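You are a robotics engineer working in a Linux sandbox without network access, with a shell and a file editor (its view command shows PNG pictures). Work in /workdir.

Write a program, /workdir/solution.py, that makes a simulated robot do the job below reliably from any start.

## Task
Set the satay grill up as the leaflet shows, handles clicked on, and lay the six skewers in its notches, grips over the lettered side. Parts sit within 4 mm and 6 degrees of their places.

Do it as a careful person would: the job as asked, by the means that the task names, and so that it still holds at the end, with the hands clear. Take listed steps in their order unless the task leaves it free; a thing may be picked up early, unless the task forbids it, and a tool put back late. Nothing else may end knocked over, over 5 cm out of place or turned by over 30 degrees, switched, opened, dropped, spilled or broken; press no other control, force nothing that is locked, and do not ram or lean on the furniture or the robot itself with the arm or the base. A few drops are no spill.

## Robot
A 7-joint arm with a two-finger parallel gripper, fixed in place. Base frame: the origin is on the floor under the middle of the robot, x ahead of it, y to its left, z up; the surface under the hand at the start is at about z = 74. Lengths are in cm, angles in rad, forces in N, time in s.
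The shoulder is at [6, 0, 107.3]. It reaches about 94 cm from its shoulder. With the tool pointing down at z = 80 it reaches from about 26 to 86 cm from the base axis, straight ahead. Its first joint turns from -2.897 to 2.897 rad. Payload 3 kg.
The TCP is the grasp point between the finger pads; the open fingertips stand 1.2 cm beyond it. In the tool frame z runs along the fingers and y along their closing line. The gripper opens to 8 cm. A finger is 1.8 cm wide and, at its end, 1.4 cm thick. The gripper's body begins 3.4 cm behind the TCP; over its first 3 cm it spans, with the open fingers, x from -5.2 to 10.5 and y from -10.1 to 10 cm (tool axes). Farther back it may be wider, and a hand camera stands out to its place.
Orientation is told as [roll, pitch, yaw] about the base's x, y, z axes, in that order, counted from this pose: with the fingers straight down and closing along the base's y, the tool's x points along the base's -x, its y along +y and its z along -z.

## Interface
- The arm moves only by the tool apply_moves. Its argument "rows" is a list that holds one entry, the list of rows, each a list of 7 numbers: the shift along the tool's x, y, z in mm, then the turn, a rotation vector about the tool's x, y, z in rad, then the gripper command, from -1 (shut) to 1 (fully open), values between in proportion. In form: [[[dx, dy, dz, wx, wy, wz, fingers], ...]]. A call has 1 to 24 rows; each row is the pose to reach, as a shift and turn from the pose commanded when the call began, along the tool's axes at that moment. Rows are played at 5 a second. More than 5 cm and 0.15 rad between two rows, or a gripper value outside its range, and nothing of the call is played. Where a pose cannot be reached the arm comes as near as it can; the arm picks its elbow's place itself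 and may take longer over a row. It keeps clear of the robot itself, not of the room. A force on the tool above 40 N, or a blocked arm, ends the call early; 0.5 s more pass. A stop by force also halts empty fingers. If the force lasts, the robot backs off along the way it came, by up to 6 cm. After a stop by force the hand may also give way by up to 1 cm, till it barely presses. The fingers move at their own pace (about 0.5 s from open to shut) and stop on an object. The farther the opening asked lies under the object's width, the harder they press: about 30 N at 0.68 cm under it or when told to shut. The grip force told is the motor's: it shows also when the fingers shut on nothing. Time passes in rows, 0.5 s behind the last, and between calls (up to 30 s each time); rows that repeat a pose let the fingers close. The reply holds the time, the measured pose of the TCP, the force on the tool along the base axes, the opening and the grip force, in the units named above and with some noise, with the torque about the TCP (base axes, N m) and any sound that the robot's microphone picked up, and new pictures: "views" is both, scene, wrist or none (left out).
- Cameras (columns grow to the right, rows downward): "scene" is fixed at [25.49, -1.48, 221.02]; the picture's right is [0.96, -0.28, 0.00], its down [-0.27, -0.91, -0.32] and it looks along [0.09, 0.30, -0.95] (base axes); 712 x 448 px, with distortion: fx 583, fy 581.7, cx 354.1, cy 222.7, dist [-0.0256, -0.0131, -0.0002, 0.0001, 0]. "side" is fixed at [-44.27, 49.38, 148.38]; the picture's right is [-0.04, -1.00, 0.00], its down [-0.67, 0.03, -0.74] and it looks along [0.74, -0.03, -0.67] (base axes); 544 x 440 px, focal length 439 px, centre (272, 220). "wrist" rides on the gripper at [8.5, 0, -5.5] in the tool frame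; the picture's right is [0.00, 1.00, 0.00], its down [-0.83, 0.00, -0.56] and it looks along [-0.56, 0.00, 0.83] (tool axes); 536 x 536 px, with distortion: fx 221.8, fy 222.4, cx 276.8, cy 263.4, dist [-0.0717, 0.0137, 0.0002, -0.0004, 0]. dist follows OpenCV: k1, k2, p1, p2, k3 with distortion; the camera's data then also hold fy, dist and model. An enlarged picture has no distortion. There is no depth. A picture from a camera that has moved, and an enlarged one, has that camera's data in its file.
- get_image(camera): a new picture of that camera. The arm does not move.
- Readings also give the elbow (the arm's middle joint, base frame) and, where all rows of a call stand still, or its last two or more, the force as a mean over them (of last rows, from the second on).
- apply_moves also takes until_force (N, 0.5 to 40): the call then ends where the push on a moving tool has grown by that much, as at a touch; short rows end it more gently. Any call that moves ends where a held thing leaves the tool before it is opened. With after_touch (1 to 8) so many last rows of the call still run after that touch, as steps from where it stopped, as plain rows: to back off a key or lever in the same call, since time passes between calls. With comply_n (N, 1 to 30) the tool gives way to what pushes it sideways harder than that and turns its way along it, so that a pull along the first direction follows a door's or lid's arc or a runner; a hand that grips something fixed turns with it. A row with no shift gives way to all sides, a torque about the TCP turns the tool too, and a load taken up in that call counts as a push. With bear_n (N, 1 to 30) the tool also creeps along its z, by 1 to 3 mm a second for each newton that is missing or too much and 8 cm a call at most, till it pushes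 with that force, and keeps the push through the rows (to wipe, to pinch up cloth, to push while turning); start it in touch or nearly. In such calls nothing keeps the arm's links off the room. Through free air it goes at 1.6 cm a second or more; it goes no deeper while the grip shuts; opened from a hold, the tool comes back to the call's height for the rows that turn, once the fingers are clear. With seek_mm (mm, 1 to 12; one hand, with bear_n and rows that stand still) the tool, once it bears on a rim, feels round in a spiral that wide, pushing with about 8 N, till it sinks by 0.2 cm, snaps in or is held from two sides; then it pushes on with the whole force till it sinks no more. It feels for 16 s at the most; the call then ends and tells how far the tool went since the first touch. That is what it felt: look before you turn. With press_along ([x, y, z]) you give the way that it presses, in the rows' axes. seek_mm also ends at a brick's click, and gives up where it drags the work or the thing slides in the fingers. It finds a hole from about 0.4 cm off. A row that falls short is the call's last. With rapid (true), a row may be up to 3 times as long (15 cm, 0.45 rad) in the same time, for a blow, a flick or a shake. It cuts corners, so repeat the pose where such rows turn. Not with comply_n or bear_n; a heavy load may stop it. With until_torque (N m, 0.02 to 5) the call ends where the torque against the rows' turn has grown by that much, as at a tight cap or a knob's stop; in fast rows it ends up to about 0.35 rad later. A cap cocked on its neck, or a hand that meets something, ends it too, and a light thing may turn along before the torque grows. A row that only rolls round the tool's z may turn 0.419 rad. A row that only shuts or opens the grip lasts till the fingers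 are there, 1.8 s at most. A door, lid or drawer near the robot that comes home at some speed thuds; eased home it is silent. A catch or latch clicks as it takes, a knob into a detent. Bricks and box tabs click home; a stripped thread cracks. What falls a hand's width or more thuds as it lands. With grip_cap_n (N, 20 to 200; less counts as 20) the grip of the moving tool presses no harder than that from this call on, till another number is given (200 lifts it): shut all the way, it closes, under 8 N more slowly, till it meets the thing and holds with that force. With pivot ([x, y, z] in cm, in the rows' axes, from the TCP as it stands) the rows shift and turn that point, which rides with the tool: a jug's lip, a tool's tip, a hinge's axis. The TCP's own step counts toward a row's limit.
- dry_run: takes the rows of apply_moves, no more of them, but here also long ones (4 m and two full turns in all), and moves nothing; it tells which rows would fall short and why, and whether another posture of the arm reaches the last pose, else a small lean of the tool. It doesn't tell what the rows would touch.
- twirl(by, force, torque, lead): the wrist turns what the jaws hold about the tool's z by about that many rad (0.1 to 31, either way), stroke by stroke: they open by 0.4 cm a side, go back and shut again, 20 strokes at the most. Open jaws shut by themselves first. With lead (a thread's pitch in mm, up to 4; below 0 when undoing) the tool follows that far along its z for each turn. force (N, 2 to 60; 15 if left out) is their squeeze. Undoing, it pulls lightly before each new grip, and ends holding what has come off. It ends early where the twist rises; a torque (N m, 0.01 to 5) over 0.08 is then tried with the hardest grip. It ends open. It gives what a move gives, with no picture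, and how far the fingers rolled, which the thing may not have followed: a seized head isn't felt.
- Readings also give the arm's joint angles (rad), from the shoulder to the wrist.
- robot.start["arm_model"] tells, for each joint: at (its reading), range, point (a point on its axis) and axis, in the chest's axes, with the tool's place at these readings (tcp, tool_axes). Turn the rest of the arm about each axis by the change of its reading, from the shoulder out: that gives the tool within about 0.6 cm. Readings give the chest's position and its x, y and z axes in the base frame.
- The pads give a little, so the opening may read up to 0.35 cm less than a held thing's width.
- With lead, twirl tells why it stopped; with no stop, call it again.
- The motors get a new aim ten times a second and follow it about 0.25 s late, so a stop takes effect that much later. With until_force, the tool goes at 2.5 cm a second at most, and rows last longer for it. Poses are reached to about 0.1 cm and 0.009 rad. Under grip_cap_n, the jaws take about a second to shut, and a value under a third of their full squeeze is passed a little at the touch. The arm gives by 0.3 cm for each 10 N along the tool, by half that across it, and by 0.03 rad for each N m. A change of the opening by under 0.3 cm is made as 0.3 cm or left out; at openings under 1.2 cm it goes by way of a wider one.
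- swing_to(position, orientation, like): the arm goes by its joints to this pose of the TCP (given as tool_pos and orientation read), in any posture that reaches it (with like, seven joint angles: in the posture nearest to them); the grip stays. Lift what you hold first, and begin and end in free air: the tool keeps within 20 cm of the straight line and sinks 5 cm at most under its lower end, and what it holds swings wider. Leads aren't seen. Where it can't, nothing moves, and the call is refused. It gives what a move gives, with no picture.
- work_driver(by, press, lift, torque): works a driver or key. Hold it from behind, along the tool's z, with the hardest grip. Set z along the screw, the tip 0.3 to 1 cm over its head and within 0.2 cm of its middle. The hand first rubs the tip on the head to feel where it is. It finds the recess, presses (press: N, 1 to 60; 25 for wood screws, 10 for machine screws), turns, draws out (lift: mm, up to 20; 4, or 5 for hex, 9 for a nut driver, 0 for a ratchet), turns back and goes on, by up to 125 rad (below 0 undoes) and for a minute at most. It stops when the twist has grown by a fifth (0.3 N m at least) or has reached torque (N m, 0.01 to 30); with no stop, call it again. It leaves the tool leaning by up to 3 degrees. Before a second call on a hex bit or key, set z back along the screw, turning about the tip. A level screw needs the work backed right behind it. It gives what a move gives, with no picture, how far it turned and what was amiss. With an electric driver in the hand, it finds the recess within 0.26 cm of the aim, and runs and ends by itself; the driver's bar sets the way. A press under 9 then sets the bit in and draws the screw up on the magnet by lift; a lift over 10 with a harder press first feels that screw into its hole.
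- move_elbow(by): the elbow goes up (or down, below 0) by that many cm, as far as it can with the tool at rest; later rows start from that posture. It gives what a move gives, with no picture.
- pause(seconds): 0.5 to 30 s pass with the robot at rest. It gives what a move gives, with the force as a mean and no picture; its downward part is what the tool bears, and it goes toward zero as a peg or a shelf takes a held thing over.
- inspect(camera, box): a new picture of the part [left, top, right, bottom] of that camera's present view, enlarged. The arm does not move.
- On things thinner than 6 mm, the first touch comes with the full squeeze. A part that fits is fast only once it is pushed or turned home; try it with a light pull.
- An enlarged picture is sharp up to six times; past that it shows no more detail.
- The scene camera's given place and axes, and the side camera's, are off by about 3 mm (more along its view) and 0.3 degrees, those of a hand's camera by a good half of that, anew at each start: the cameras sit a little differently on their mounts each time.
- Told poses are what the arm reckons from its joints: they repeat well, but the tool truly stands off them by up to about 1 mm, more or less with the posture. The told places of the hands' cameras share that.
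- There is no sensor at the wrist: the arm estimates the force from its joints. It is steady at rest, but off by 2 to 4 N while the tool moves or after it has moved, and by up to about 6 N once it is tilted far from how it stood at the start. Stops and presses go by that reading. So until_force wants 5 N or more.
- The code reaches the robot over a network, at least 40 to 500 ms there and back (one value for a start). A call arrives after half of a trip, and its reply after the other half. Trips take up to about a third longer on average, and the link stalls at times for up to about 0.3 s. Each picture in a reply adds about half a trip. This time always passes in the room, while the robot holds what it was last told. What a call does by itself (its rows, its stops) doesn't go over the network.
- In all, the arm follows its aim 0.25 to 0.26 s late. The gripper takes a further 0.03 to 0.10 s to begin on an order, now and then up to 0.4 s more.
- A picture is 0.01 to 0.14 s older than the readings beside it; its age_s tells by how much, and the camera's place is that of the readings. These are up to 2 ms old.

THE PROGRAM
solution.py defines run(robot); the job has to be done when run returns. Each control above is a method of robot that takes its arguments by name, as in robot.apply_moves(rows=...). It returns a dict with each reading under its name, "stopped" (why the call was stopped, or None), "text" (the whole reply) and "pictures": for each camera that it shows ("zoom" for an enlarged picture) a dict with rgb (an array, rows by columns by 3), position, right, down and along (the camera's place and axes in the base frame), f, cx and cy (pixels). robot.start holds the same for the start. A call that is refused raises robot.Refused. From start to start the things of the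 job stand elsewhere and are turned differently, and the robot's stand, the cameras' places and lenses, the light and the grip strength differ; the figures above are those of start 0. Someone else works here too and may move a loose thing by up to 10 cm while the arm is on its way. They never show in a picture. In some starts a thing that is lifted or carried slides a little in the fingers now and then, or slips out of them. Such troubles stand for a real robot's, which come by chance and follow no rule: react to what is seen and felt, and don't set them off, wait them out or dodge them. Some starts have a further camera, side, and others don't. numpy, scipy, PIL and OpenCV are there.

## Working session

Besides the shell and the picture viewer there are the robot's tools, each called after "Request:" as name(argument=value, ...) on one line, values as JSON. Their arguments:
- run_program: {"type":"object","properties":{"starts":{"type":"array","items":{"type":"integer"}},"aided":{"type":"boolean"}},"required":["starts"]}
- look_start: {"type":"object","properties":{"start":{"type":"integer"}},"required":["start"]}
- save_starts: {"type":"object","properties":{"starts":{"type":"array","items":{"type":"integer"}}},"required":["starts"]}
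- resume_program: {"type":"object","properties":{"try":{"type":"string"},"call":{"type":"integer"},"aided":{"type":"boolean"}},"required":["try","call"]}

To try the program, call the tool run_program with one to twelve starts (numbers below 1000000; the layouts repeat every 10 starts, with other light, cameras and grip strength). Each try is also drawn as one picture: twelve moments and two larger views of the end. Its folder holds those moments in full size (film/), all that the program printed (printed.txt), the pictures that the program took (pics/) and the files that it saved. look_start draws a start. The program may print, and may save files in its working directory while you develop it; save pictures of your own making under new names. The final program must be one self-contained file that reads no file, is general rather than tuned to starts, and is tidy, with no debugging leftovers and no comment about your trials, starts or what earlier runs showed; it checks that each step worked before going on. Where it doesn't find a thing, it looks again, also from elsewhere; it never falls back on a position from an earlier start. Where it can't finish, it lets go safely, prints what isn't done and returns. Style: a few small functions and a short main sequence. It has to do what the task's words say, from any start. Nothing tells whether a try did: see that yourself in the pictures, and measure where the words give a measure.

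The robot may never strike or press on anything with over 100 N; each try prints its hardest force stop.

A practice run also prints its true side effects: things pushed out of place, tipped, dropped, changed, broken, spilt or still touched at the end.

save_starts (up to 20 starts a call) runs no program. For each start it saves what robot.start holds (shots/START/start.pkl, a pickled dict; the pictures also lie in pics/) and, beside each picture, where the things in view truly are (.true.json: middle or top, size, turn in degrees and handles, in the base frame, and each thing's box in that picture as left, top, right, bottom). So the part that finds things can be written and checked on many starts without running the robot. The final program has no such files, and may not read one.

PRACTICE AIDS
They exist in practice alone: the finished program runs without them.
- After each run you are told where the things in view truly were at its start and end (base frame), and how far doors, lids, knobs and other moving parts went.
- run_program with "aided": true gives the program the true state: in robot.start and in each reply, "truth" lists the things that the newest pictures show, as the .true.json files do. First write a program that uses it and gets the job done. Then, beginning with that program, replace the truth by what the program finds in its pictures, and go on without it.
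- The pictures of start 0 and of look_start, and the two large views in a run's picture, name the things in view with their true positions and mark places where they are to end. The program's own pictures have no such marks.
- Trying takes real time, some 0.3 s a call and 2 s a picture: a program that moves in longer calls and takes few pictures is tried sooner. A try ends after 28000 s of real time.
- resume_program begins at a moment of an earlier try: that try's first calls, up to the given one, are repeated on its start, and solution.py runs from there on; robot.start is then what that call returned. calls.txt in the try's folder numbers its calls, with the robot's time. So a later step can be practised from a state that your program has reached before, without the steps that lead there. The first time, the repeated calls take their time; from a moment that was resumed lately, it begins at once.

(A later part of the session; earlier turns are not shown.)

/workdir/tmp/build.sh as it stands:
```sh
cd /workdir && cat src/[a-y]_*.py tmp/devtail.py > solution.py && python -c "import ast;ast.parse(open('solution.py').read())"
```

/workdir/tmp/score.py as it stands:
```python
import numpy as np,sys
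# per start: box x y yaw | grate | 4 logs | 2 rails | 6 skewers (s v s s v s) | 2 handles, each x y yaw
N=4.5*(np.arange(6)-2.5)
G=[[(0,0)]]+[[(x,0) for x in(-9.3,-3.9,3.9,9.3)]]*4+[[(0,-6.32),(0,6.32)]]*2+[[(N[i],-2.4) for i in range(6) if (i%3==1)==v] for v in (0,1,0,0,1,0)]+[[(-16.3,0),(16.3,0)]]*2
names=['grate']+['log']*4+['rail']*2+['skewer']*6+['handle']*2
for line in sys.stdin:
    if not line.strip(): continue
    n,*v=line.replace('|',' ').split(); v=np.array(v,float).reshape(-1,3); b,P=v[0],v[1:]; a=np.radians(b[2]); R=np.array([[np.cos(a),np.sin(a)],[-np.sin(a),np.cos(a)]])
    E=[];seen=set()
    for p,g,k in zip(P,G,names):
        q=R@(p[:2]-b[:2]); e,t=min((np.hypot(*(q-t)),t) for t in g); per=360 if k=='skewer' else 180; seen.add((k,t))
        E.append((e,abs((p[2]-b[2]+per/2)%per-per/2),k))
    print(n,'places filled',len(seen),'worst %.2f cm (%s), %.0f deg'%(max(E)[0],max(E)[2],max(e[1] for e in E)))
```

View /workdir/runs/107_start422/film.png

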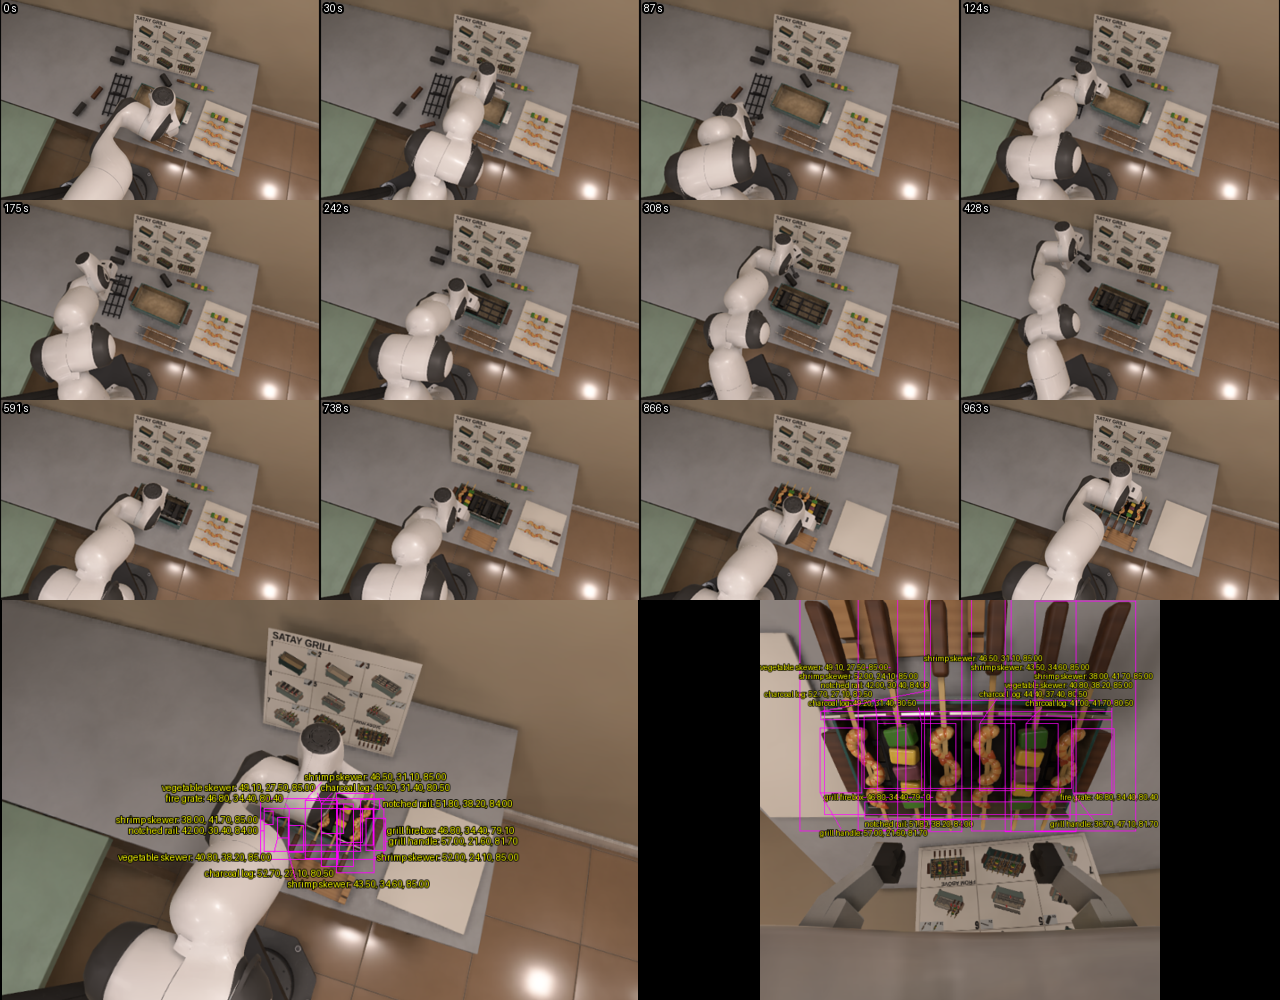

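Request:
run_program(starts=[735120,84211,500932,61543,912874,27305,448616,9057,300788,156429])

```text
start 735120: the program ran to its end; ended at 699 s after 479 calls; force stops 0; side effects: none; picture: runs/108_start735120/film.png
truly, at the start (base frame, cm): grill firebox middle [39.8, 41.1, 79.1], turned -46.0 degrees; fire grate middle [20.2, 57.0, 76.2], turned 46.0 degrees; charcoal log middle [9.3, 65.1, 75.7], turned 103.0 degrees; charcoal log middle [36.2, 80.6, 75.7], turned 87.0 degrees; charcoal log middle [12.3, 75.1, 75.7], turned -147.0 degrees; charcoal log middle [23.5, 80.1, 75.7], turned 25.0 degrees; notched rail middle [27.5, 29.0, 76.3], turned -41.0 degrees; notched rail middle [30.4, 32.3, 76.3], turned -41.0 degrees; shrimp skewer middle [47.5, 7.2, 75.4], turned -123.0 degrees; vegetable skewer middle [72.4, 19.7, 75.6], turned -150.0 degrees; shrimp skewer middle [56.6, 9.7, 75.5], turned 45.0 degrees; shrimp skewer middle [60.2, 13.3, 75.5], turned 45.0 degrees; vegetable skewer middle [67.7, 38.6, 74.8], turned -143.0 degrees; shrimp skewer middle [63.8, 16.9, 75.5], turned 45.0 degrees; grill handle middle [-5.2, 65.8, 75.2], turned -88.0 degrees; grill handle middle [3.4, 53.8, 75.2], turned 150.0 degrees
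truly, at the end (base frame, cm): grill firebox middle [39.8, 41.1, 79.1], turned -46.0 degrees; fire grate middle [39.8, 41.2, 80.4], turned -46.0 degrees; charcoal log middle [33.3, 47.8, 80.5], turned 134.0 degrees; charcoal log middle [42.5, 38.3, 80.5], turned 135.0 degrees; charcoal log middle [46.3, 34.4, 80.5], turned 134.0 degrees; charcoal log middle [37.0, 43.9, 80.5], turned -45.0 degrees; notched rail middle [35.3, 36.6, 84.0], turned -46.0 degrees; notched rail middle [44.3, 45.5, 84.0], turned -46.0 degrees; shrimp skewer middle [30.2, 47.5, 85.0], turned -46.0 degrees; vegetable skewer middle [33.4, 44.3, 85.0], turned -46.0 degrees; shrimp skewer middle [36.6, 41.2, 85.0], turned -46.0 degrees; shrimp skewer middle [39.7, 37.8, 85.0], turned -46.0 degrees; vegetable skewer middle [42.8, 34.6, 85.0], turned -46.0 degrees; shrimp skewer middle [46.0, 31.4, 85.0], turned -46.0 degrees; grill handle middle [51.2, 29.4, 81.7], turned -46.0 degrees; grill handle middle [28.4, 52.8, 81.7], turned 135.0 degrees

start 84211: the program ran to its end; ended at 704 s after 491 calls; force stops 0; side effects: none; picture: runs/108_start84211/film.png
truly, at the start (base frame, cm): grill firebox middle [55.6, 33.3, 79.1], turned -47.0 degrees; fire grate middle [35.1, 54.7, 76.2], turned 60.0 degrees; charcoal log middle [18.4, 62.1, 75.7], turned -41.0 degrees; charcoal log middle [37.6, 77.9, 75.7], turned -71.0 degrees; charcoal log middle [22.8, 72.0, 75.7], turned 49.0 degrees; charcoal log middle [55.1, 50.7, 75.7], turned -134.0 degrees; notched rail middle [42.2, 22.3, 76.3], turned -46.0 degrees; notched rail middle [45.4, 25.4, 76.3], turned -46.0 degrees; shrimp skewer middle [64.1, -4.0, 75.1], turned -128.0 degrees; vegetable skewer middle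 [81.6, 13.4, 75.6], turned 45.0 degrees; shrimp skewer middle [70.7, 2.6, 75.5], turned 45.0 degrees; shrimp skewer middle [74.4, 6.2, 75.5], turned 45.0 degrees; vegetable skewer middle [86.1, 15.4, 75.6], turned -132.0 degrees; shrimp skewer middle [78.0, 9.8, 75.5], turned 45.0 degrees; grill handle middle [9.8, 56.2, 75.2], turned 31.0 degrees; grill handle middle [18.1, 44.9, 75.2], turned 59.0 degrees
truly, at the end (base frame, cm): grill firebox middle [55.6, 33.3, 79.1], turned -47.0 degrees; fire grate middle [55.5, 33.3, 80.4], turned -47.0 degrees; charcoal log middle [49.3, 40.2, 80.5], turned -47.0 degrees; charcoal log middle [58.2, 30.5, 80.5], turned -47.0 degrees; charcoal log middle [62.0, 26.3, 80.5], turned -47.0 degrees; charcoal log middle [53.1, 36.1, 80.5], turned 133.0 degrees; notched rail middle [50.9, 29.1, 84.0], turned -47.0 degrees; notched rail middle [60.2, 37.7, 84.0], turned -47.0 degrees; shrimp skewer middle [46.3, 40.1, 85.0], turned -47.0 degrees; vegetable skewer middle [58.5, 26.8, 85.0], turned -47.0 degrees; shrimp skewer middle [52.4, 33.4, 85.0], turned -47.0 degrees; shrimp skewer middle [55.5, 30.1, 85.0], turned -47.0 degrees; vegetable skewer middle [49.4, 36.7, 85.0], turned -47.0 degrees; shrimp skewer middle [61.5, 23.5, 85.0], turned -47.0 degrees; grill handle middle [66.6, 21.3, 81.7], turned -48.0 degrees; grill handle middle [44.6, 45.3, 81.7], turned -47.0 degrees

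start 500932: the program ran to its end; ended at 1106 s after 633 calls; force stops 1, the hardest at 40 N; side effects: none; picture: runs/108_start500932/film.png
truly, at the start (base frame, cm): grill firebox middle [46.8, 34.4, 79.1], turned -51.0 degrees; fire grate middle [28.2, 53.8, 76.2], turned 49.0 degrees; charcoal log middle [5.3, 55.6, 75.7], turned -61.0 degrees; charcoal log middle [43.1, 79.4, 75.7], turned -140.0 degrees; charcoal log middle [37.4, 74.4, 75.7], turned -138.0 degrees; charcoal log middle [58.0, 48.3, 75.7], turned 3.0 degrees; notched rail middle [37.1, 17.5, 76.3], turned -50.0 degrees; notched rail middle [40.5, 20.3, 76.3], turned -50.0 degrees; shrimp skewer middle [58.3, -5.4, 75.1], turned -142.0 degrees; vegetable skewer middle [75.6, 11.9, 75.6], turned 40.0 degrees; shrimp skewer middle [63.8, 2.1, 75.5], turned 40.0 degrees; shrimp skewer middle [67.7, 5.4, 75.5], turned 40.0 degrees; vegetable skewer middle [72.3, 37.4, 74.8], turned -136.0 degrees; shrimp skewer middle [71.7, 8.6, 75.5], turned 40.0 degrees; grill handle middle [16.0, 39.3, 75.2], turned 79.0 degrees; grill handle middle [17.9, 60.5, 75.2], turned 118.0 degrees
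truly, at the end (base frame, cm): grill firebox middle [46.8, 34.4, 79.1], turned -51.0 degrees; fire grate middle [46.8, 34.3, 80.4], turned -51.0 degrees; charcoal log middle [41.0, 41.7, 80.5], turned -51.0 degrees; charcoal log middle [49.2, 31.3, 80.5], turned 129.0 degrees; charcoal log middle [44.4, 37.5, 80.5], turned 128.0 degrees; charcoal log middle [52.7, 27.1, 80.5], turned -52.0 degrees; notched rail middle [51.8, 38.4, 84.0], turned -51.0 degrees; notched rail middle [42.0, 30.4, 84.0], turned -51.0 degrees; shrimp skewer middle [52.0, 24.1, 85.0], turned -51.0 degrees; vegetable skewer middle [40.8, 38.2, 85.0], turned -51.0 degrees; shrimp skewer middle [37.9, 41.6, 85.0], turned -51.0 degrees; shrimp skewer middle [43.5, 34.6, 85.0], turned -51.0 degrees; vegetable skewer middle [49.2, 27.6, 85.0], turned -51.0 degrees; shrimp skewer middle [46.3, 31.1, 85.0], turned -51.0 degrees; grill handle middle [36.7, 47.1, 81.7], turned -52.0 degrees; grill handle middle [57.0, 21.6, 81.7], turned 128.0 degrees
Trying again: the arm was stopped on its way (stopped in row 4: the held thing left the tool; the commanded pose is now the measured one)
Trying again: the arm was stopped on its way (stopped in row 5: the held thing left the tool; the commanded pose is now the measured one)
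Trying again: the shrimp skewer is not where it was

start 61543: the program ran to its end; ended at 832 s after 545 calls; force stops 0; side effects: none; picture: runs/108_start61543/film.png
truly, at the start (base frame, cm): grill firebox middle [52.0, 14.6, 79.1], turned -92.0 degrees; fire grate middle [53.0, 41.7, 76.2], turned 0.0 degrees; charcoal log middle [44.5, 60.5, 75.7], turned -143.0 degrees; charcoal log middle [71.4, 32.0, 75.7], turned 77.0 degrees; charcoal log middle [56.3, 57.9, 75.7], turned -175.0 degrees; charcoal log middle [66.7, 57.7, 75.7], turned 74.0 degrees; notched rail middle [35.3, 18.3, 76.3], turned -91.0 degrees; notched rail middle [39.7, 18.2, 76.3], turned -91.0 degrees; shrimp skewer middle [36.0, -12.8, 75.5], turned 2.0 degrees; vegetable skewer middle [69.2, 13.7, 74.8], turned -163.0 degrees; shrimp skewer middle [42.3, -18.3, 75.5], turned -3.0 degrees; shrimp skewer middle [47.4, -18.5, 75.5], turned -3.0 degrees; vegetable skewer middle [60.3, -21.4, 75.6], turned 2.0 degrees; shrimp skewer middle [52.5, -18.7, 75.5], turned -3.0 degrees; grill handle middle [34.4, 48.6, 75.2], turned -21.0 degrees; grill handle middle [33.1, 63.1, 75.2], turned 53.0 degrees
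truly, at the end (base frame, cm): grill firebox middle [52.0, 14.6, 79.1], turned -92.0 degrees; fire grate middle [51.9, 14.7, 80.4], turned -92.0 degrees; charcoal log middle [52.1, 24.0, 80.5], turned 89.0 degrees; charcoal log middle [51.9, 5.3, 80.5], turned 88.0 degrees; charcoal log middle [52.1, 18.5, 80.5], turned 88.0 degrees; charcoal log middle [52.0, 10.8, 80.5], turned -93.0 degrees; notched rail middle [45.7, 14.9, 84.0], turned -92.0 degrees; notched rail middle [58.4, 14.6, 84.0], turned -92.0 degrees; shrimp skewer middle [49.9, 26.0, 85.0], turned -92.0 degrees; vegetable skewer middle [49.6, 8.0, 85.0], turned -92.0 degrees; shrimp skewer middle [49.8, 17.0, 85.0], turned -92.0 degrees; shrimp skewer middle [49.6, 12.6, 85.0], turned -91.0 degrees; vegetable skewer middle [49.9, 21.5, 85.0], turned -92.0 degrees; shrimp skewer middle [49.3, 3.5, 85.0], turned -92.0 degrees; grill handle middle [52.5, 30.9, 81.7], turned -92.0 degrees; grill handle middle [51.5, -1.7, 81.7], turned -92.0 degrees
Trying again: the arm was stopped on its way (stopped in row 3: the held thing left the tool; the commanded pose is now the measured one)
Trying again: no vegetable skewer could be brought within grasp
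Trying again: the shrimp skewer is not where it was

start 912874: the program ran to its end; ended at 624 s after 481 calls; force stops 0; side effects: none; picture: runs/108_start912874/film.png
truly, at the start (base frame, cm): grill firebox middle [58.7, 22.5, 79.1], turned -41.0 degrees; fire grate middle [37.7, 39.0, 76.2], turned 48.0 degrees; charcoal log middle [16.9, 55.0, 75.7], turned -80.0 degrees; charcoal log middle [42.0, 71.8, 75.7], turned -67.0 degrees; charcoal log middle [33.5, 63.1, 75.7], turned 123.0 degrees; charcoal log middle [29.2, 50.2, 75.7], turned -68.0 degrees; notched rail middle [42.2, 8.3, 76.3], turned -49.0 degrees; notched rail middle [45.5, 11.2, 76.3], turned -49.0 degrees; shrimp skewer middle [61.3, -14.3, 75.2], turned -135.0 degrees; vegetable skewer middle [82.6, -1.9, 75.6], turned 45.0 degrees; shrimp skewer middle [71.8, -12.7, 75.5], turned 45.0 degrees; shrimp skewer middle [75.4, -9.1, 75.5], turned 45.0 degrees; vegetable skewer middle [86.2, 1.7, 75.6], turned 45.0 degrees; shrimp skewer middle [79.0, -5.5, 75.5], turned 45.0 degrees; grill handle middle [13.9, 40.1, 75.2], turned -78.0 degrees; grill handle middle [25.9, 24.2, 75.2], turned -106.0 degrees
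truly, at the end (base frame, cm): grill firebox middle [58.7, 22.5, 79.1], turned -41.0 degrees; fire grate middle [58.6, 22.4, 80.4], turned 139.0 degrees; charcoal log middle [65.8, 16.4, 80.5], turned -41.0 degrees; charcoal log middle [61.5, 20.0, 80.5], turned -41.0 degrees; charcoal log middle [55.7, 25.0, 80.5], turned 139.0 degrees; charcoal log middle [51.6, 28.6, 80.5], turned -40.0 degrees; notched rail middle [62.9, 27.4, 84.0], turned -41.0 degrees; notched rail middle [54.6, 17.8, 84.0], turned -41.0 degrees; shrimp skewer middle [48.7, 28.0, 85.0], turned -41.0 degrees; vegetable skewer middle [52.1, 25.1, 85.0], turned -41.0 degrees; shrimp skewer middle [55.4, 22.2, 85.0], turned -41.0 degrees; shrimp skewer middle [58.8, 19.2, 85.0], turned -40.0 degrees; vegetable skewer middle [62.3, 16.4, 85.0], turned -41.0 degrees; shrimp skewer middle [65.6, 13.3, 85.0], turned -41.0 degrees; grill handle middle [71.0, 11.9, 81.7], turned -40.0 degrees; grill handle middle [46.4, 33.2, 81.7], turned 139.0 degrees
Trying again: the log is not where it was

start 27305: the program ran to its end; ended at 667 s after 494 calls; force stops 0; side effects: none; picture: runs/108_start27305/film.png
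truly, at the start (base frame, cm): grill firebox middle [47.7, 41.4, 79.1], turned -40.0 degrees; fire grate middle [31.5, 60.9, 76.2], turned 46.0 degrees; charcoal log middle [5.0, 70.5, 75.7], turned -13.0 degrees; charcoal log middle [19.4, 74.0, 75.7], turned -112.0 degrees; charcoal log middle [51.2, 59.7, 75.7], turned -41.0 degrees; charcoal log middle [44.1, 78.2, 75.7], turned -141.0 degrees; notched rail middle [33.6, 29.8, 76.3], turned -44.0 degrees; notched rail middle [36.6, 33.0, 76.3], turned -44.0 degrees; shrimp skewer middle [60.2, 1.9, 75.5], turned 45.0 degrees; vegetable skewer middle [74.5, 16.4, 75.6], turned 45.0 degrees; shrimp skewer middle [63.8, 5.6, 75.5], turned 45.0 degrees; shrimp skewer middle [67.3, 9.2, 75.5], turned 45.0 degrees; vegetable skewer middle [82.7, 22.6, 75.4], turned -103.0 degrees; shrimp skewer middle [70.9, 12.8, 75.5], turned 45.0 degrees; grill handle middle [9.2, 56.0, 75.2], turned 76.0 degrees; grill handle middle [18.1, 43.9, 75.2], turned 54.0 degrees
truly, at the end (base frame, cm): grill firebox middle [47.7, 41.4, 79.1], turned -40.0 degrees; fire grate middle [47.6, 41.4, 80.4], turned -40.0 degrees; charcoal log middle [40.5, 47.4, 80.5], turned -40.0 degrees; charcoal log middle [44.7, 43.8, 80.5], turned 140.0 degrees; charcoal log middle [54.9, 35.4, 80.5], turned -39.0 degrees; charcoal log middle [50.6, 38.8, 80.5], turned 140.0 degrees; notched rail middle [43.6, 36.7, 84.0], turned -40.0 degrees; notched rail middle [51.7, 46.4, 84.0], turned -40.0 degrees; shrimp skewer middle [44.3, 41.0, 85.0], turned -40.0 degrees; vegetable skewer middle [51.3, 35.3, 85.0], turned -40.0 degrees; shrimp skewer middle [47.8, 38.2, 85.0], turned -40.0 degrees; shrimp skewer middle [54.7, 32.4, 85.0], turned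 -40.0 degrees; vegetable skewer middle [41.0, 44.0, 85.0], turned -40.0 degrees; shrimp skewer middle [37.4, 46.8, 85.0], turned -40.0 degrees; grill handle middle [60.2, 31.0, 81.7], turned -40.0 degrees; grill handle middle [35.2, 51.9, 81.7], turned -41.0 degrees

start 448616: the program ran to its end; ended at 894 s after 598 calls; force stops 0; side effects: none; picture: runs/108_start448616/film.png
truly, at the start (base frame, cm): grill firebox middle [41.5, 40.5, 79.1], turned -42.0 degrees; fire grate middle [22.1, 59.9, 76.2], turned 45.0 degrees; charcoal log middle [3.5, 70.9, 75.7], turned -31.0 degrees; charcoal log middle [16.2, 75.3, 75.7], turned -101.0 degrees; charcoal log middle [37.6, 74.4, 75.7], turned -124.0 degrees; charcoal log middle [25.2, 83.9, 75.7], turned 138.0 degrees; notched rail middle [26.3, 30.0, 76.3], turned -47.0 degrees; notched rail middle [29.5, 33.0, 76.3], turned -47.0 degrees; shrimp skewer middle [50.6, 1.2, 75.2], turned 38.0 degrees; vegetable skewer middle [67.2, 19.7, 75.6], turned 47.0 degrees; shrimp skewer middle [56.7, 8.5, 75.5], turned 47.0 degrees; shrimp skewer middle [60.2, 12.2, 75.5], turned 47.0 degrees; vegetable skewer middle [62.1, 40.7, 74.8], turned -116.0 degrees; shrimp skewer middle [63.7, 16.0, 75.5], turned 47.0 degrees; grill handle middle [2.3, 54.5, 75.2], turned 54.0 degrees; grill handle middle [10.6, 44.1, 75.2], turned 67.0 degrees
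truly, at the end (base frame, cm): grill firebox middle [41.5, 40.5, 79.1], turned -42.0 degrees; fire grate middle [41.5, 40.6, 80.4], turned -43.0 degrees; charcoal log middle [48.5, 34.2, 80.5], turned -42.0 degrees; charcoal log middle [34.6, 46.9, 80.5], turned 138.0 degrees; charcoal log middle [38.7, 43.2, 80.5], turned 138.0 degrees; charcoal log middle [44.4, 37.9, 80.5], turned 138.0 degrees; notched rail middle [37.3, 35.8, 84.0], turned -42.0 degrees; notched rail middle [45.7, 45.2, 84.0], turned -42.0 degrees; shrimp skewer middle [31.6, 46.4, 85.0], turned -41.0 degrees; vegetable skewer middle [34.8, 43.2, 85.0], turned -42.0 degrees; shrimp skewer middle [38.1, 40.3, 85.0], turned -42.0 degrees; shrimp skewer middle [41.5, 37.2, 85.0], turned -42.0 degrees; vegetable skewer middle [44.9, 34.3, 85.0], turned -42.0 degrees; shrimp skewer middle [48.2, 31.2, 85.0], turned -42.0 degrees; grill handle middle [53.5, 29.5, 81.7], turned -43.0 degrees; grill handle middle [29.4, 51.5, 81.7], turned -43.0 degrees
Trying again: the arm was stopped on its way (stopped in row 11: the held thing left the tool; the commanded pose is now the measured one)
Trying again: the arm was stopped on its way (stopped in row 3: the held thing left the tool; the commanded pose is now the measured one)

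start 9057: the program ran to its end; ended at 651 s after 506 calls; force stops 0; side effects: none; picture: runs/108_start9057/film.png
truly, at the start (base frame, cm): grill firebox middle [41.3, 49.9, 79.1], turned -36.0 degrees; fire grate middle [19.9, 65.1, 76.2], turned 44.0 degrees; charcoal log middle [-0.3, 80.8, 75.7], turned 137.0 degrees; charcoal log middle [16.7, 78.6, 75.7], turned 50.0 degrees; charcoal log middle [45.9, 65.3, 75.7], turned -144.0 degrees; charcoal log middle [30.0, 83.1, 75.7], turned 132.0 degrees; notched rail middle [28.7, 35.7, 76.3], turned -45.0 degrees; notched rail middle [31.8, 38.8, 76.3], turned -45.0 degrees; shrimp skewer middle [46.1, 13.1, 74.7], turned 46.0 degrees; vegetable skewer middle [68.1, 29.3, 75.6], turned 51.0 degrees; shrimp skewer middle [58.3, 13.1, 75.5], turned -129.0 degrees; shrimp skewer middle [61.7, 21.4, 75.5], turned 51.0 degrees; vegetable skewer middle [74.7, 31.7, 75.6], turned -138.0 degrees; shrimp skewer middle [64.9, 25.4, 75.5], turned 51.0 degrees; grill handle middle [2.3, 64.5, 75.2], turned 83.0 degrees; grill handle middle [10.4, 48.2, 75.2], turned -137.0 degrees
truly, at the end (base frame, cm): grill firebox middle [41.3, 49.9, 79.1], turned -36.0 degrees; fire grate middle [41.3, 49.9, 80.4], turned -37.0 degrees; charcoal log middle [48.8, 44.4, 80.5], turned 144.0 degrees; charcoal log middle [33.8, 55.5, 80.5], turned 143.0 degrees; charcoal log middle [38.1, 52.2, 80.5], turned 144.0 degrees; charcoal log middle [44.4, 47.5, 80.5], turned 143.0 degrees; notched rail middle [45.0, 55.1, 84.0], turned -36.0 degrees; notched rail middle [37.6, 44.8, 84.0], turned -36.0 degrees; shrimp skewer middle [30.9, 54.7, 85.0], turned -36.0 degrees; vegetable skewer middle [34.5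, 51.9, 85.0], turned -36.0 degrees; shrimp skewer middle [38.1, 49.3, 85.0], turned -36.0 degrees; shrimp skewer middle [41.7, 46.7, 85.0], turned -36.0 degrees; vegetable skewer middle [45.3, 43.9, 85.0], turned -36.0 degrees; shrimp skewer middle [48.9, 41.2, 85.0], turned -36.0 degrees; grill handle middle [54.4, 40.2, 81.7], turned -36.0 degrees; grill handle middle [28.2, 59.5, 81.7], turned 144.0 degrees

start 300788: the program ran to its end; ended at 722 s after 506 calls; force stops 0; side effects: none; picture: runs/108_start300788/film.png
truly, at the start (base frame, cm): grill firebox middle [60.0, 15.6, 79.1], turned -94.0 degrees; fire grate middle [58.0, 41.7, 76.2], turned 0.0 degrees; charcoal log middle [49.2, 54.0, 75.7], turned 0.0 degrees; charcoal log middle [55.0, 53.1, 75.7], turned -2.0 degrees; charcoal log middle [62.1, 55.5, 75.7], turned -3.0 degrees; charcoal log middle [73.2, 54.7, 75.7], turned -147.0 degrees; notched rail middle [41.4, 18.0, 76.3], turned -98.0 degrees; notched rail middle [45.8, 17.5, 76.3], turned -98.0 degrees; shrimp skewer middle [40.8, -17.7, 75.5], turned -1.0 degrees; vegetable skewer middle [61.2, -17.9, 75.6], turned -1.0 degrees; shrimp skewer middle [45.9, -17.8, 75.5], turned -1.0 degrees; shrimp skewer middle [51.0, -17.8, 75.5], turned -1.0 degrees; vegetable skewer middle [83.1, -12.5, 74.8], turned 163.0 degrees; shrimp skewer middle [56.1, -17.9, 75.5], turned -1.0 degrees; grill handle middle [57.9, 66.7, 75.2], turned 100.0 degrees; grill handle middle [40.5, 49.2, 75.2], turned 0.0 degrees
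truly, at the end (base frame, cm): grill firebox middle [60.0, 15.6, 79.1], turned -94.0 degrees; fire grate middle [60.1, 15.5, 80.4], turned -94.0 degrees; charcoal log middle [60.7, 25.0, 80.5], turned -94.0 degrees; charcoal log middle [59.4, 6.2, 80.5], turned -94.0 degrees; charcoal log middle [60.2, 19.5, 80.5], turned -94.0 degrees; charcoal log middle [59.7, 11.7, 80.5], turned 87.0 degrees; notched rail middle [66.3, 15.0, 84.0], turned -94.0 degrees; notched rail middle [53.7, 15.9, 84.0], turned -94.0 degrees; shrimp skewer middle [58.6, 26.9, 85.0], turned -94.0 degrees; vegetable skewer middle [58.2, 22.4, 85.0], turned -94.0 degrees; shrimp skewer middle [57.9, 17.9, 85.0], turned -94.0 degrees; shrimp skewer middle [57.5, 13.4, 85.0], turned -94.0 degrees; vegetable skewer middle [57.3, 8.9, 85.0], turned -94.0 degrees; shrimp skewer middle [57.0, 4.5, 85.0], turned -94.0 degrees; grill handle middle [58.9, -0.7, 81.7], turned 87.0 degrees; grill handle middle [61.2, 31.8, 81.7], turned -94.0 degrees

start 156429: the program ran to its end; ended at 800 s after 502 calls; force stops 0; side effects: none; picture: runs/108_start156429/film.png
truly, at the start (base frame, cm): grill firebox middle [39.6, 45.7, 79.1], turned 137.0 degrees; fire grate middle [15.9, 58.4, 76.2], turned 41.0 degrees; charcoal log middle [-11.5, 60.9, 75.7], turned 38.0 degrees; charcoal log middle [-1.9, 75.0, 75.7], turned 41.0 degrees; charcoal log middle [35.2, 78.9, 75.7], turned 78.0 degrees; charcoal log middle [17.1, 80.9, 75.7], turned -49.0 degrees; notched rail middle [23.9, 24.9, 76.3], turned -44.0 degrees; notched rail middle [26.9, 28.0, 76.3], turned -44.0 degrees; shrimp skewer middle [46.9, 5.8, 75.5], turned 45.0 degrees; vegetable skewer middle [61.2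, 20.3, 75.6], turned 45.0 degrees; shrimp skewer middle [50.5, 9.4, 75.5], turned 45.0 degrees; shrimp skewer middle [54.0, 13.0, 75.5], turned 45.0 degrees; vegetable skewer middle [75.8, 29.5, 74.9], turned 101.0 degrees; shrimp skewer middle [57.6, 16.7, 75.5], turned 45.0 degrees; grill handle middle [6.2, 63.3, 75.2], turned 143.0 degrees; grill handle middle [21.5, 41.7, 75.2], turned -137.0 degrees
truly, at the end (base frame, cm): grill firebox middle [39.6, 45.7, 79.1], turned 137.0 degrees; fire grate middle [39.6, 45.7, 80.4], turned 136.0 degrees; charcoal log middle [32.8, 52.2, 80.5], turned -43.0 degrees; charcoal log middle [46.3, 39.3, 80.5], turned -43.0 degrees; charcoal log middle [36.8, 48.3, 80.5], turned 136.0 degrees; charcoal log middle [42.5, 42.8, 80.5], turned 136.0 degrees; notched rail middle [35.4, 41.0, 84.0], turned -43.0 degrees; notched rail middle [43.9, 50.3, 84.0], turned -43.0 degrees; shrimp skewer middle [49.4, 39.6, 85.0], turned 137.0 degrees; vegetable skewer middle [46.2, 42.8, 85.0], turned 137.0 degrees; shrimp skewer middle [42.9, 45.8, 85.0], turned 137.0 degrees; shrimp skewer middle [39.6, 48.9, 85.0], turned 137.0 degrees; vegetable skewer middle [36.4, 52.0, 85.0], turned 137.0 degrees; shrimp skewer middle [33.1, 55.1, 85.0], turned 137.0 degrees; grill handle middle [51.4, 34.5, 81.7], turned -44.0 degrees; grill handle middle [27.7, 56.9, 81.7], turned -44.0 degrees
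Trying again: the arm was stopped on its way (stopped in row 11: the held thing left the tool; the commanded pose is now the measured one)
```

```bash
cd /workdir; python tmp/score.py <<EOF
735120 39.8 41.1 -46|39.8 41.2 -46|33.3 47.8 134|42.5 38.3 135|46.3 34.4 134|37.0 43.9 -45|35.3 36.6 -46|44.3 45.5 -46|30.2 47.5 -46|33.4 44.3 -46|36.6 41.2 -46|39.7 37.8 -46|42.8 34.6 -46|46.0 31.4 -46|51.2 29.4 -46|28.4 52.8 135
84211 55.6 33.3 -47|55.5 33.3 -47|49.3 40.2 -47|58.2 30.5 -47|62.0 26.3 -47|53.1 36.1 133|50.9 29.1 -47|60.2 37.7 -47|46.3 40.1 -47|58.5 26.8 -47|52.4 33.4 -47|55.5 30.1 -47|49.4 36.7 -47|61.5 23.5 -47|66.6 21.3 -48|44.6 45.3 -47
500932 46.8 34.4 -51|46.8 34.3 -51|41.0 41.7 -51|49.2 31.3 129|44.4 37.5 128|52.7 27.1 -52|51.8 38.4 -51|42.0 30.4 -51|52.0 24.1 -51|40.8 38.2 -51|37.9 41.6 -51|43.5 34.6 -51|49.2 27.6 -51|46.3 31.1 -51|36.7 47.1 -52|57.0 21.6 128
61543 52.0 14.6 -92|51.9 14.7 -92|52.1 24.0 89|51.9 5.3 88|52.1 18.5 88|52.0 10.8 -93|45.7 14.9 -92|58.4 14.6 -92|49.9 26.0 -92|49.6 8.0 -92|49.8 17.0 -92|49.6 12.6 -91|49.9 21.5 -92|49.3 3.5 -92|52.5 30.9 -92|51.5 -1.7 -92
912874 58.7 22.5 -41|58.6 22.4 139|65.8 16.4 -41|61.5 20.0 -41|55.7 25.0 139|51.6 28.6 -40|62.9 27.4 -41|54.6 17.8 -41|48.7 28.0 -41|52.1 25.1 -41|55.4 22.2 -41|58.8 19.2 -40|62.3 16.4 -41|65.6 13.3 -41|71.0 11.9 -40|46.4 33.2 139
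27305 47.7 41.4 -40|47.6 41.4 -40|40.5 47.4 -40|44.7 43.8 140|54.9 35.4 -39|50.6 38.8 140|43.6 36.7 -40|51.7 46.4 -40|44.3 41.0 -40|51.3 35.3 -40|47.8 38.2 -40|54.7 32.4 -40|41.0 44.0 -40|37.4 46.8 -40|60.2 31.0 -40|35.2 51.9 -41
448616 41.5 40.5 -42|41.5 40.6 -43|48.5 34.2 -42|34.6 46.9 138|38.7 43.2 138|44.4 37.9 138|37.3 35.8 -42|45.7 45.2 -42|31.6 46.4 -41|34.8 43.2 -42|38.1 40.3 -42|41.5 37.2 -42|44.9 34.3 -42|48.2 31.2 -42|53.5 29.5 -43|29.4 51.5 -43
9057 41.3 49.9 -36|41.3 49.9 -37|48.8 44.4 144|33.8 55.5 143|38.1 52.2 144|44.4 47.5 143|45.0 55.1 -36|37.6 44.8 -36|30.9 54.7 -36|34.5 51.9 -36|38.1 49.3 -36|41.7 46.7 -36|45.3 43.9 -36|48.9 41.2 -36|54.4 40.2 -36|28.2 59.5 144
300788 60.0 15.6 -94|60.1 15.5 -94|60.7 25.0 -94|59.4 6.2 -94|60.2 19.5 -94|59.7 11.7 87|66.3 15.0 -94|53.7 15.9 -94|58.6 26.9 -94|58.2 22.4 -94|57.9 17.9 -94|57.5 13.4 -94|57.3 8.9 -94|57.0 4.5 -94|58.9 -0.7 87|61.2 31.8 -94
156429 39.6 45.7 137|39.6 45.7 136|32.8 52.2 -43|46.3 39.3 -43|36.8 48.3 136|42.5 42.8 136|35.4 41.0 -43|43.9 50.3 -43|49.4 39.6 137|46.2 42.8 137|42.9 45.8 137|39.6 48.9 137|36.4 52.0 137|33.1 55.1 137|51.4 34.5 -44|27.7 56.9 -44
EOF
echo slips $(cat runs/10[678]_*/printed.txt | grep -c "left the tool") in $(grep -l "left the tool" runs/10[678]_*/printed.txt | wc -l) tries; cat runs/10[678]_*/printed.txt | grep -v "left the tool" | sort | uniq -c; cmp solution.py old/final_v5.py && cmp solution.py runs/108_start9057/solution.py && echo same
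```

```text
735120 places filled 15 worst 0.17 cm (skewer), 1 deg
84211 places filled 15 worst 0.24 cm (skewer), 1 deg
500932 places filled 15 worst 0.16 cm (handle), 1 deg
61543 places filled 15 worst 0.25 cm (log), 1 deg
912874 places filled 15 worst 0.16 cm (skewer), 1 deg
27305 places filled 15 worst 0.17 cm (rail), 1 deg
448616 places filled 15 worst 0.18 cm (log), 1 deg
9057 places filled 15 worst 0.17 cm (skewer), 1 deg
300788 places filled 15 worst 0.23 cm (skewer), 1 deg
156429 places filled 15 worst 0.24 cm (log), 1 deg
slips 17 in 12 tries
      1 Trying again: no vegetable skewer could be brought within grasp
      2 Trying again: the log is not where it was
      1 Trying again: the rail does not go into its place
      4 Trying again: the shrimp skewer is not where it was
      1 Trying again: the vegetable skewer is not where it was
same
```

View /workdir/runs/108_start500932/film.png

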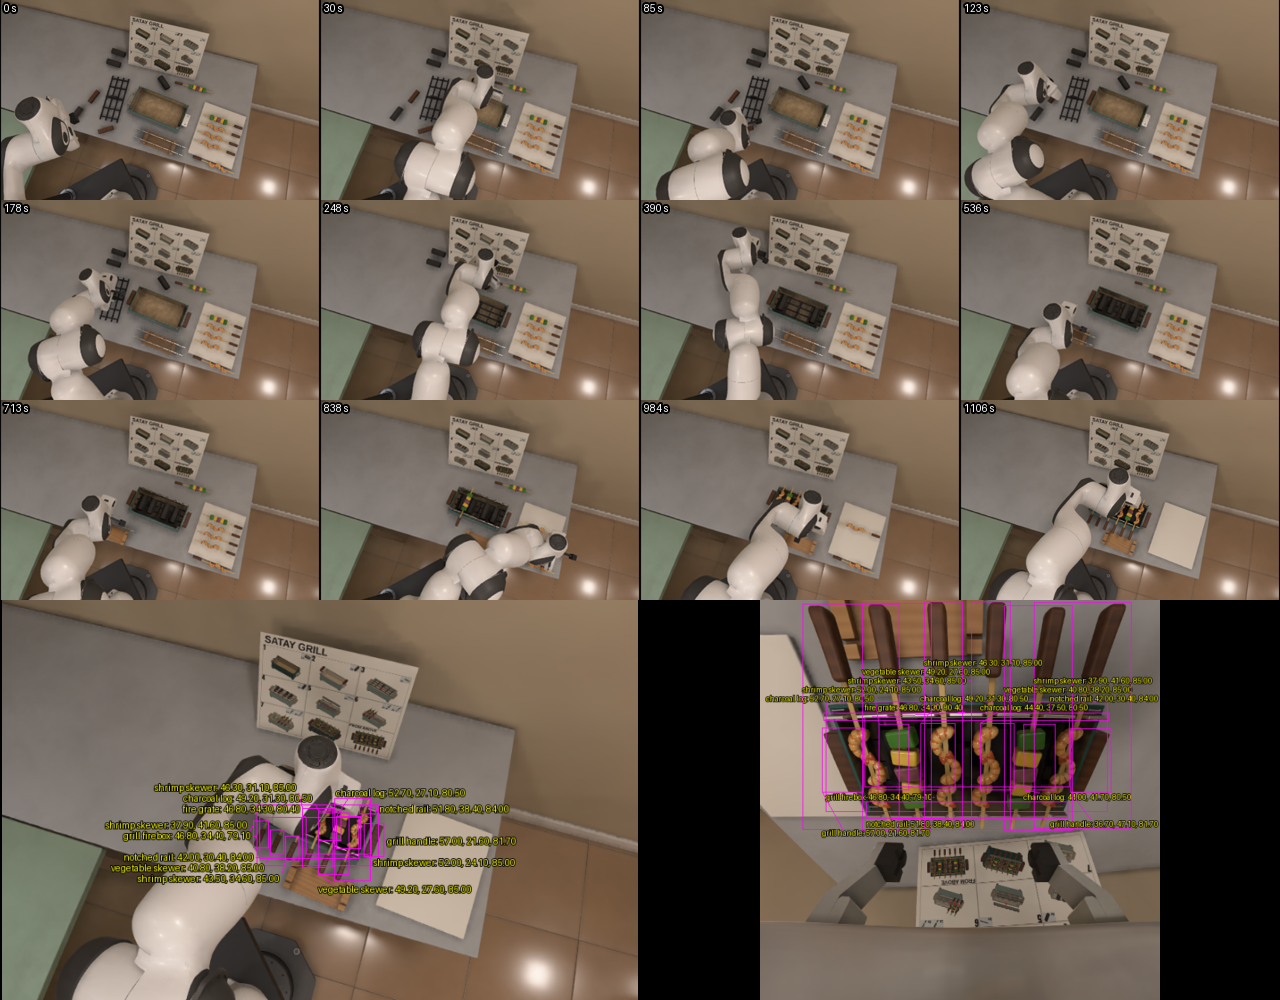

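```bash
cd /workdir; grep -n "def note_reply" -A 10 tmp/devtail.py | cut -c1-200; cat runs/0*/log.txt runs/10*/log.txt 2>/dev/null | grep -i -E "40 N|above 40" | cut -c1-170 | tail -5; sh tmp/build.sh
```

```text
38:def note_reply(reply, goal):
39-    DEV['calls'] += 1; DEV['time'] = reply['time']
40-    extra = [line for line in reply['text'].split('\n') if line.split(':')[0] not in reply and not line.startswith('stops so far')]
41-    tool = tool_at(*reply['tool_pos'], *reply['orientation'][::-1]); err = step_between(goal, tool)
42-    if reply['stopped'] or reply.get('heard') or extra or norm(err[:3]) > 0.4 or norm(err[3:]) > 0.04:
43-        note('  reply', reply['stopped'] or '', reply.get('heard', ''), ' | '.join(extra)[:170], 'at', tool, 'off', err, 'F', reply['force'], 'q', np.array(reply['joint angles']))
44-def note_picture(arm, name):
45-    DEV['calls'] += 1
46-    import json
47-    with open('looks.txt', 'a') as f:
48-        f.write(json.dumps([DEV['calls'], name, arm.opening, arm.tool.tolist(), arm.reply['elbow'], arm.cameras[name].mount.tolist(), dev_state()]) + '\n')
[25 42s] trial [11.86 63.74 73.96 0.18 0.02 -0.03] s=0.40 n=139
[25 42s] trial [8. 63.72 73.96 0.15 0. -0.02] s=0.40 n=109
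[132 231s] trial [63.21 30.02 75.05 172.49 -7.1 10.62] s=0.40 n=167
[24 38s] trial [53.16 9.52 74.96 132.59 0.28 -2.96] s=0.40 n=404
[24 38s] trial [12.77 51.42 74.05 130.64 -0.02 -0.01] s=0.40 n=1193
```

Request:
run_program(starts=[422,500932], aided=true)

```text
start 422: the program ran to its end; ended at 940 s after 537 calls; force stops 0; side effects: none; picture: runs/109_start422/film.png
truly, at the start (base frame, cm): grill firebox middle [46.8, 34.4, 79.1], turned -51.0 degrees; fire grate middle [28.2, 53.8, 76.2], turned 49.0 degrees; charcoal log middle [5.3, 55.6, 75.7], turned -61.0 degrees; charcoal log middle [43.1, 79.4, 75.7], turned -140.0 degrees; charcoal log middle [37.4, 74.4, 75.7], turned -138.0 degrees; charcoal log middle [58.0, 48.3, 75.7], turned 3.0 degrees; notched rail middle [37.1, 17.5, 76.3], turned -50.0 degrees; notched rail middle [40.5, 20.3, 76.3], turned -50.0 degrees; shrimp skewer middle [58.3, -5.4, 75.1], turned -142.0 degrees; vegetable skewer middle [75.6, 11.9, 75.6], turned 40.0 degrees; shrimp skewer middle [63.8, 2.1, 75.5], turned 40.0 degrees; shrimp skewer middle [67.7, 5.4, 75.5], turned 40.0 degrees; vegetable skewer middle [72.3, 37.4, 74.8], turned -136.0 degrees; shrimp skewer middle [71.7, 8.6, 75.5], turned 40.0 degrees; grill handle middle [16.0, 39.3, 75.2], turned 79.0 degrees; grill handle middle [17.9, 60.5, 75.2], turned 118.0 degrees
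truly, at the end (base frame, cm): grill firebox middle [46.8, 34.4, 79.1], turned -51.0 degrees; fire grate middle [46.8, 34.3, 80.4], turned -51.0 degrees; charcoal log middle [41.0, 41.7, 80.5], turned -51.0 degrees; charcoal log middle [49.3, 31.3, 80.5], turned 129.0 degrees; charcoal log middle [44.4, 37.4, 80.5], turned 129.0 degrees; charcoal log middle [52.7, 27.1, 80.5], turned -52.0 degrees; notched rail middle [41.9, 30.4, 84.0], turned -51.0 degrees; notched rail middle [51.8, 38.2, 84.0], turned -51.0 degrees; shrimp skewer middle [52.0, 24.1, 85.0], turned -52.0 degrees; vegetable skewer middle [40.7, 38.0, 85.0], turned -51.0 degrees; shrimp skewer middle [38.0, 41.6, 85.0], turned -51.0 degrees; shrimp skewer middle [43.6, 34.6, 85.0], turned -52.0 degrees; vegetable skewer middle [49.2, 27.6, 85.0], turned -52.0 degrees; shrimp skewer middle [46.5, 31.2, 85.0], turned -52.0 degrees; grill handle middle [36.7, 47.1, 81.7], turned -51.0 degrees; grill handle middle [57.0, 21.6, 81.7], turned 128.0 degrees

start 500932: the program ran to its end; ended at 992 s after 600 calls; force stops 0; side effects: none; picture: runs/109_start500932/film.png
truly, at the start (base frame, cm): grill firebox middle [46.8, 34.4, 79.1], turned -51.0 degrees; fire grate middle [28.2, 53.8, 76.2], turned 49.0 degrees; charcoal log middle [5.3, 55.6, 75.7], turned -61.0 degrees; charcoal log middle [43.1, 79.4, 75.7], turned -140.0 degrees; charcoal log middle [37.4, 74.4, 75.7], turned -138.0 degrees; charcoal log middle [58.0, 48.3, 75.7], turned 3.0 degrees; notched rail middle [37.1, 17.5, 76.3], turned -50.0 degrees; notched rail middle [40.5, 20.3, 76.3], turned -50.0 degrees; shrimp skewer middle [58.3, -5.4, 75.1], turned -142.0 degrees; vegetable skewer middle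 [75.6, 11.9, 75.6], turned 40.0 degrees; shrimp skewer middle [63.8, 2.1, 75.5], turned 40.0 degrees; shrimp skewer middle [67.7, 5.4, 75.5], turned 40.0 degrees; vegetable skewer middle [72.3, 37.4, 74.8], turned -136.0 degrees; shrimp skewer middle [71.7, 8.6, 75.5], turned 40.0 degrees; grill handle middle [16.0, 39.3, 75.2], turned 79.0 degrees; grill handle middle [17.9, 60.5, 75.2], turned 118.0 degrees
truly, at the end (base frame, cm): grill firebox middle [46.8, 34.4, 79.1], turned -51.0 degrees; fire grate middle [46.9, 34.4, 80.4], turned -51.0 degrees; charcoal log middle [41.0, 41.7, 80.5], turned -51.0 degrees; charcoal log middle [49.3, 31.5, 80.5], turned 128.0 degrees; charcoal log middle [44.4, 37.4, 80.5], turned 128.0 degrees; charcoal log middle [52.7, 27.1, 80.5], turned -51.0 degrees; notched rail middle [42.0, 30.4, 84.0], turned -51.0 degrees; notched rail middle [51.7, 38.4, 84.0], turned -51.0 degrees; shrimp skewer middle [46.4, 31.1, 85.0], turned -51.0 degrees; vegetable skewer middle [40.7, 38.1, 85.0], turned -51.0 degrees; shrimp skewer middle [51.9, 24.1, 85.0], turned -51.0 degrees; shrimp skewer middle [37.9, 41.6, 85.0], turned -51.0 degrees; vegetable skewer middle [49.2, 27.7, 85.0], turned -51.0 degrees; shrimp skewer middle [43.6, 34.7, 85.0], turned -51.0 degrees; grill handle middle [36.7, 47.1, 81.7], turned -51.0 degrees; grill handle middle [57.0, 21.6, 81.7], turned 128.0 degrees
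Trying again: the arm was stopped on its way (stopped in row 3: the held thing left the tool; the commanded pose is now the measured one)
```

```bash
cd /workdir; cp old/final_v5.py solution.py; for d in runs/109_*; do echo == $d; grep -n -i -E "stop|TROUBLE|press" $d/log.txt | grep -v -E "grown|touch" | cut -c1-220 | head -20; done
```

```text
== runs/109_start422
2:[16 30s] reply stopped in row 13: the force on the tool changed by as much as was asked; the commanded pose now lies on the row's line, as far along as the tool got at [52.27 38.75 85.25 37.79 0.17 179.77] off [-0.02 0
187:[48 118s] press True 0.041 [-6.5, -7.4, 25.4]
206:[74 160s] reply stopped in row 9: the force on the tool changed by as much as was asked; the commanded pose now lies on the row's line, as far along as the tool got snap at [57.01 21.58 84.16 -141.33 0.23 179.83] off
207:[74 160s] press True 0.042 [-3.3, -1.9, 5.0]
262:[130 258s] reply stopped in row 18: the force on the tool changed by as much as was asked; the commanded pose now lies on the row's line, as far along as the tool got at [57.95 48.3 78.62 18.2 0.17 180.] off [0.04 -0
301:[168 325s] reply stopped in row 19: the force on the tool changed by as much as was asked; the commanded pose now lies on the row's line, as far along as the tool got at [37.93 74.48 78.81 11.38 -15.07 179.89] off [0
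342:[204 389s] reply stopped in row 19: the force on the tool changed by as much as was asked; the commanded pose now lies on the row's line, as far along as the tool got at [45.16 76.91 78.91 39.11 -35.41 -179.83] off [
553:[429 770s] reply stopped in row 13: the force on the tool changed by as much as was asked; the commanded pose now lies on the row's line, as far along as the tool got at [66.21 43.56 76.69 -121.21 -0.23 -179.89] off 
625:[492 874s] reply stopped in row 11: the force on the tool changed by as much as was asked; the commanded pose now lies on the row's line, as far along as the tool got at [52.99 1.32 77.03 128.72 0.57 -179.89] off [-0
635:[504 894s] reply stopped in row 11: the force on the tool changed by as much as was asked; the commanded pose now lies on the row's line, as far along as the tool got at [52.32 0.77 76.59 127.06 0.4 -180.] off [-0.02
== runs/109_start500932
2:[17 30s] reply stopped in row 14: the force on the tool changed by as much as was asked; the commanded pose now lies on the row's line, as far along as the tool got at [52.38 38.89 85.26 37.91 -0.29 180.] off [-0. 0.01
188:[49 112s] press True 0.035 [-3.9, -4.8, 24.2]
208:[80 155s] press True 0.033 [-8.4, -2.8, 26.5]
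272:[141 251s] reply stopped in row 17: the force on the tool changed by as much as was asked; the commanded pose now lies on the row's line, as far along as the tool got at [57.87 48.4 78.65 18.43 0. -179.89] off [0.04 
283:[152 276s] reply stopped in row 18: the force on the tool changed by as much as was asked; the commanded pose now lies on the row's line, as far along as the tool got at [51.01 51.99 78.65 27.48 0. 180.] off [0.12 0.
294:[163 299s] reply stopped in row 18: the force on the tool changed by as much as was asked; the commanded pose now lies on the row's line, as far along as the tool got at [53.53 50.7 78.64 20.2 -0.11 179.77] off [0.08
333:[198 357s] reply stopped in row 18: the force on the tool changed by as much as was asked; the commanded pose now lies on the row's line, as far along as the tool got at [37.76 74.67 78.82 11.61 -14.9 179.6] off [0.1
380:[237 419s] reply stopped in row 19: the force on the tool changed by as much as was asked; the commanded pose now lies on the row's line, as far along as the tool got at [45.18 76.94 78.94 39.63 -35.41 -179.83] off [
391:[250 445s] reply stopped in row 18: the force on the tool changed by as much as was asked; the commanded pose now lies on the row's line, as far along as the tool got at [40.18 68.46 78.63 -29.31 0.11 179.89] off [-0
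448:[321 552s] reply stopped in row 4: the force on the tool changed by as much as was asked; the commanded pose now lies on the row's line, as far along as the tool got at [51.62 38.46 85.91 -50.8 0.17 179.89] off [-0.1
527:[414 698s] reply stopped in row 3: the held thing left the tool; the commanded pose is now the measured one at [73.14 -1.03 81.48 -50. 0.92 180.] off [-0.02 0.01 0.07 -0. 0. -0.] F [0.0, 0.2, -0.8] q [0.46 0.82 -0.55
528:[414 698s] TROUBLE the arm was stopped on its way (stopped in row 3: the held thing left the tool; the commanded pose is now the measured one)
529:[415 699s] reply stopped in row 1: the held thing left the tool; the commanded pose is now the measured one at [73.13 -1.05 82.36 -50. 0.92 -179.89] off [0.07 0.02 4.12 0. -0. 0.] F [0.5, -0.3, -0.3] q [0.46 0.8 -0.5
609:[481 816s] reply stopped in row 13: the force on the tool changed by as much as was asked; the commanded pose now lies on the row's line, as far along as the tool got at [66.23 43.69 76.72 -120.81 0. -179.48] off [-0
647:[514 870s] reply stopped in row 12: the force on the tool changed by as much as was asked; the commanded pose now lies on the row's line, as far along as the tool got at [52.7 1.11 76.64 130.61 0.52 180.] off [-0.03 
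719:[568 951s] reply stopped in row 10: the force on the tool changed by as much as was asked; the commanded pose now lies on the row's line, as far along as the tool got at [69.75 -3.82 77.45 -50.57 0.52 179.89] off [0.
```

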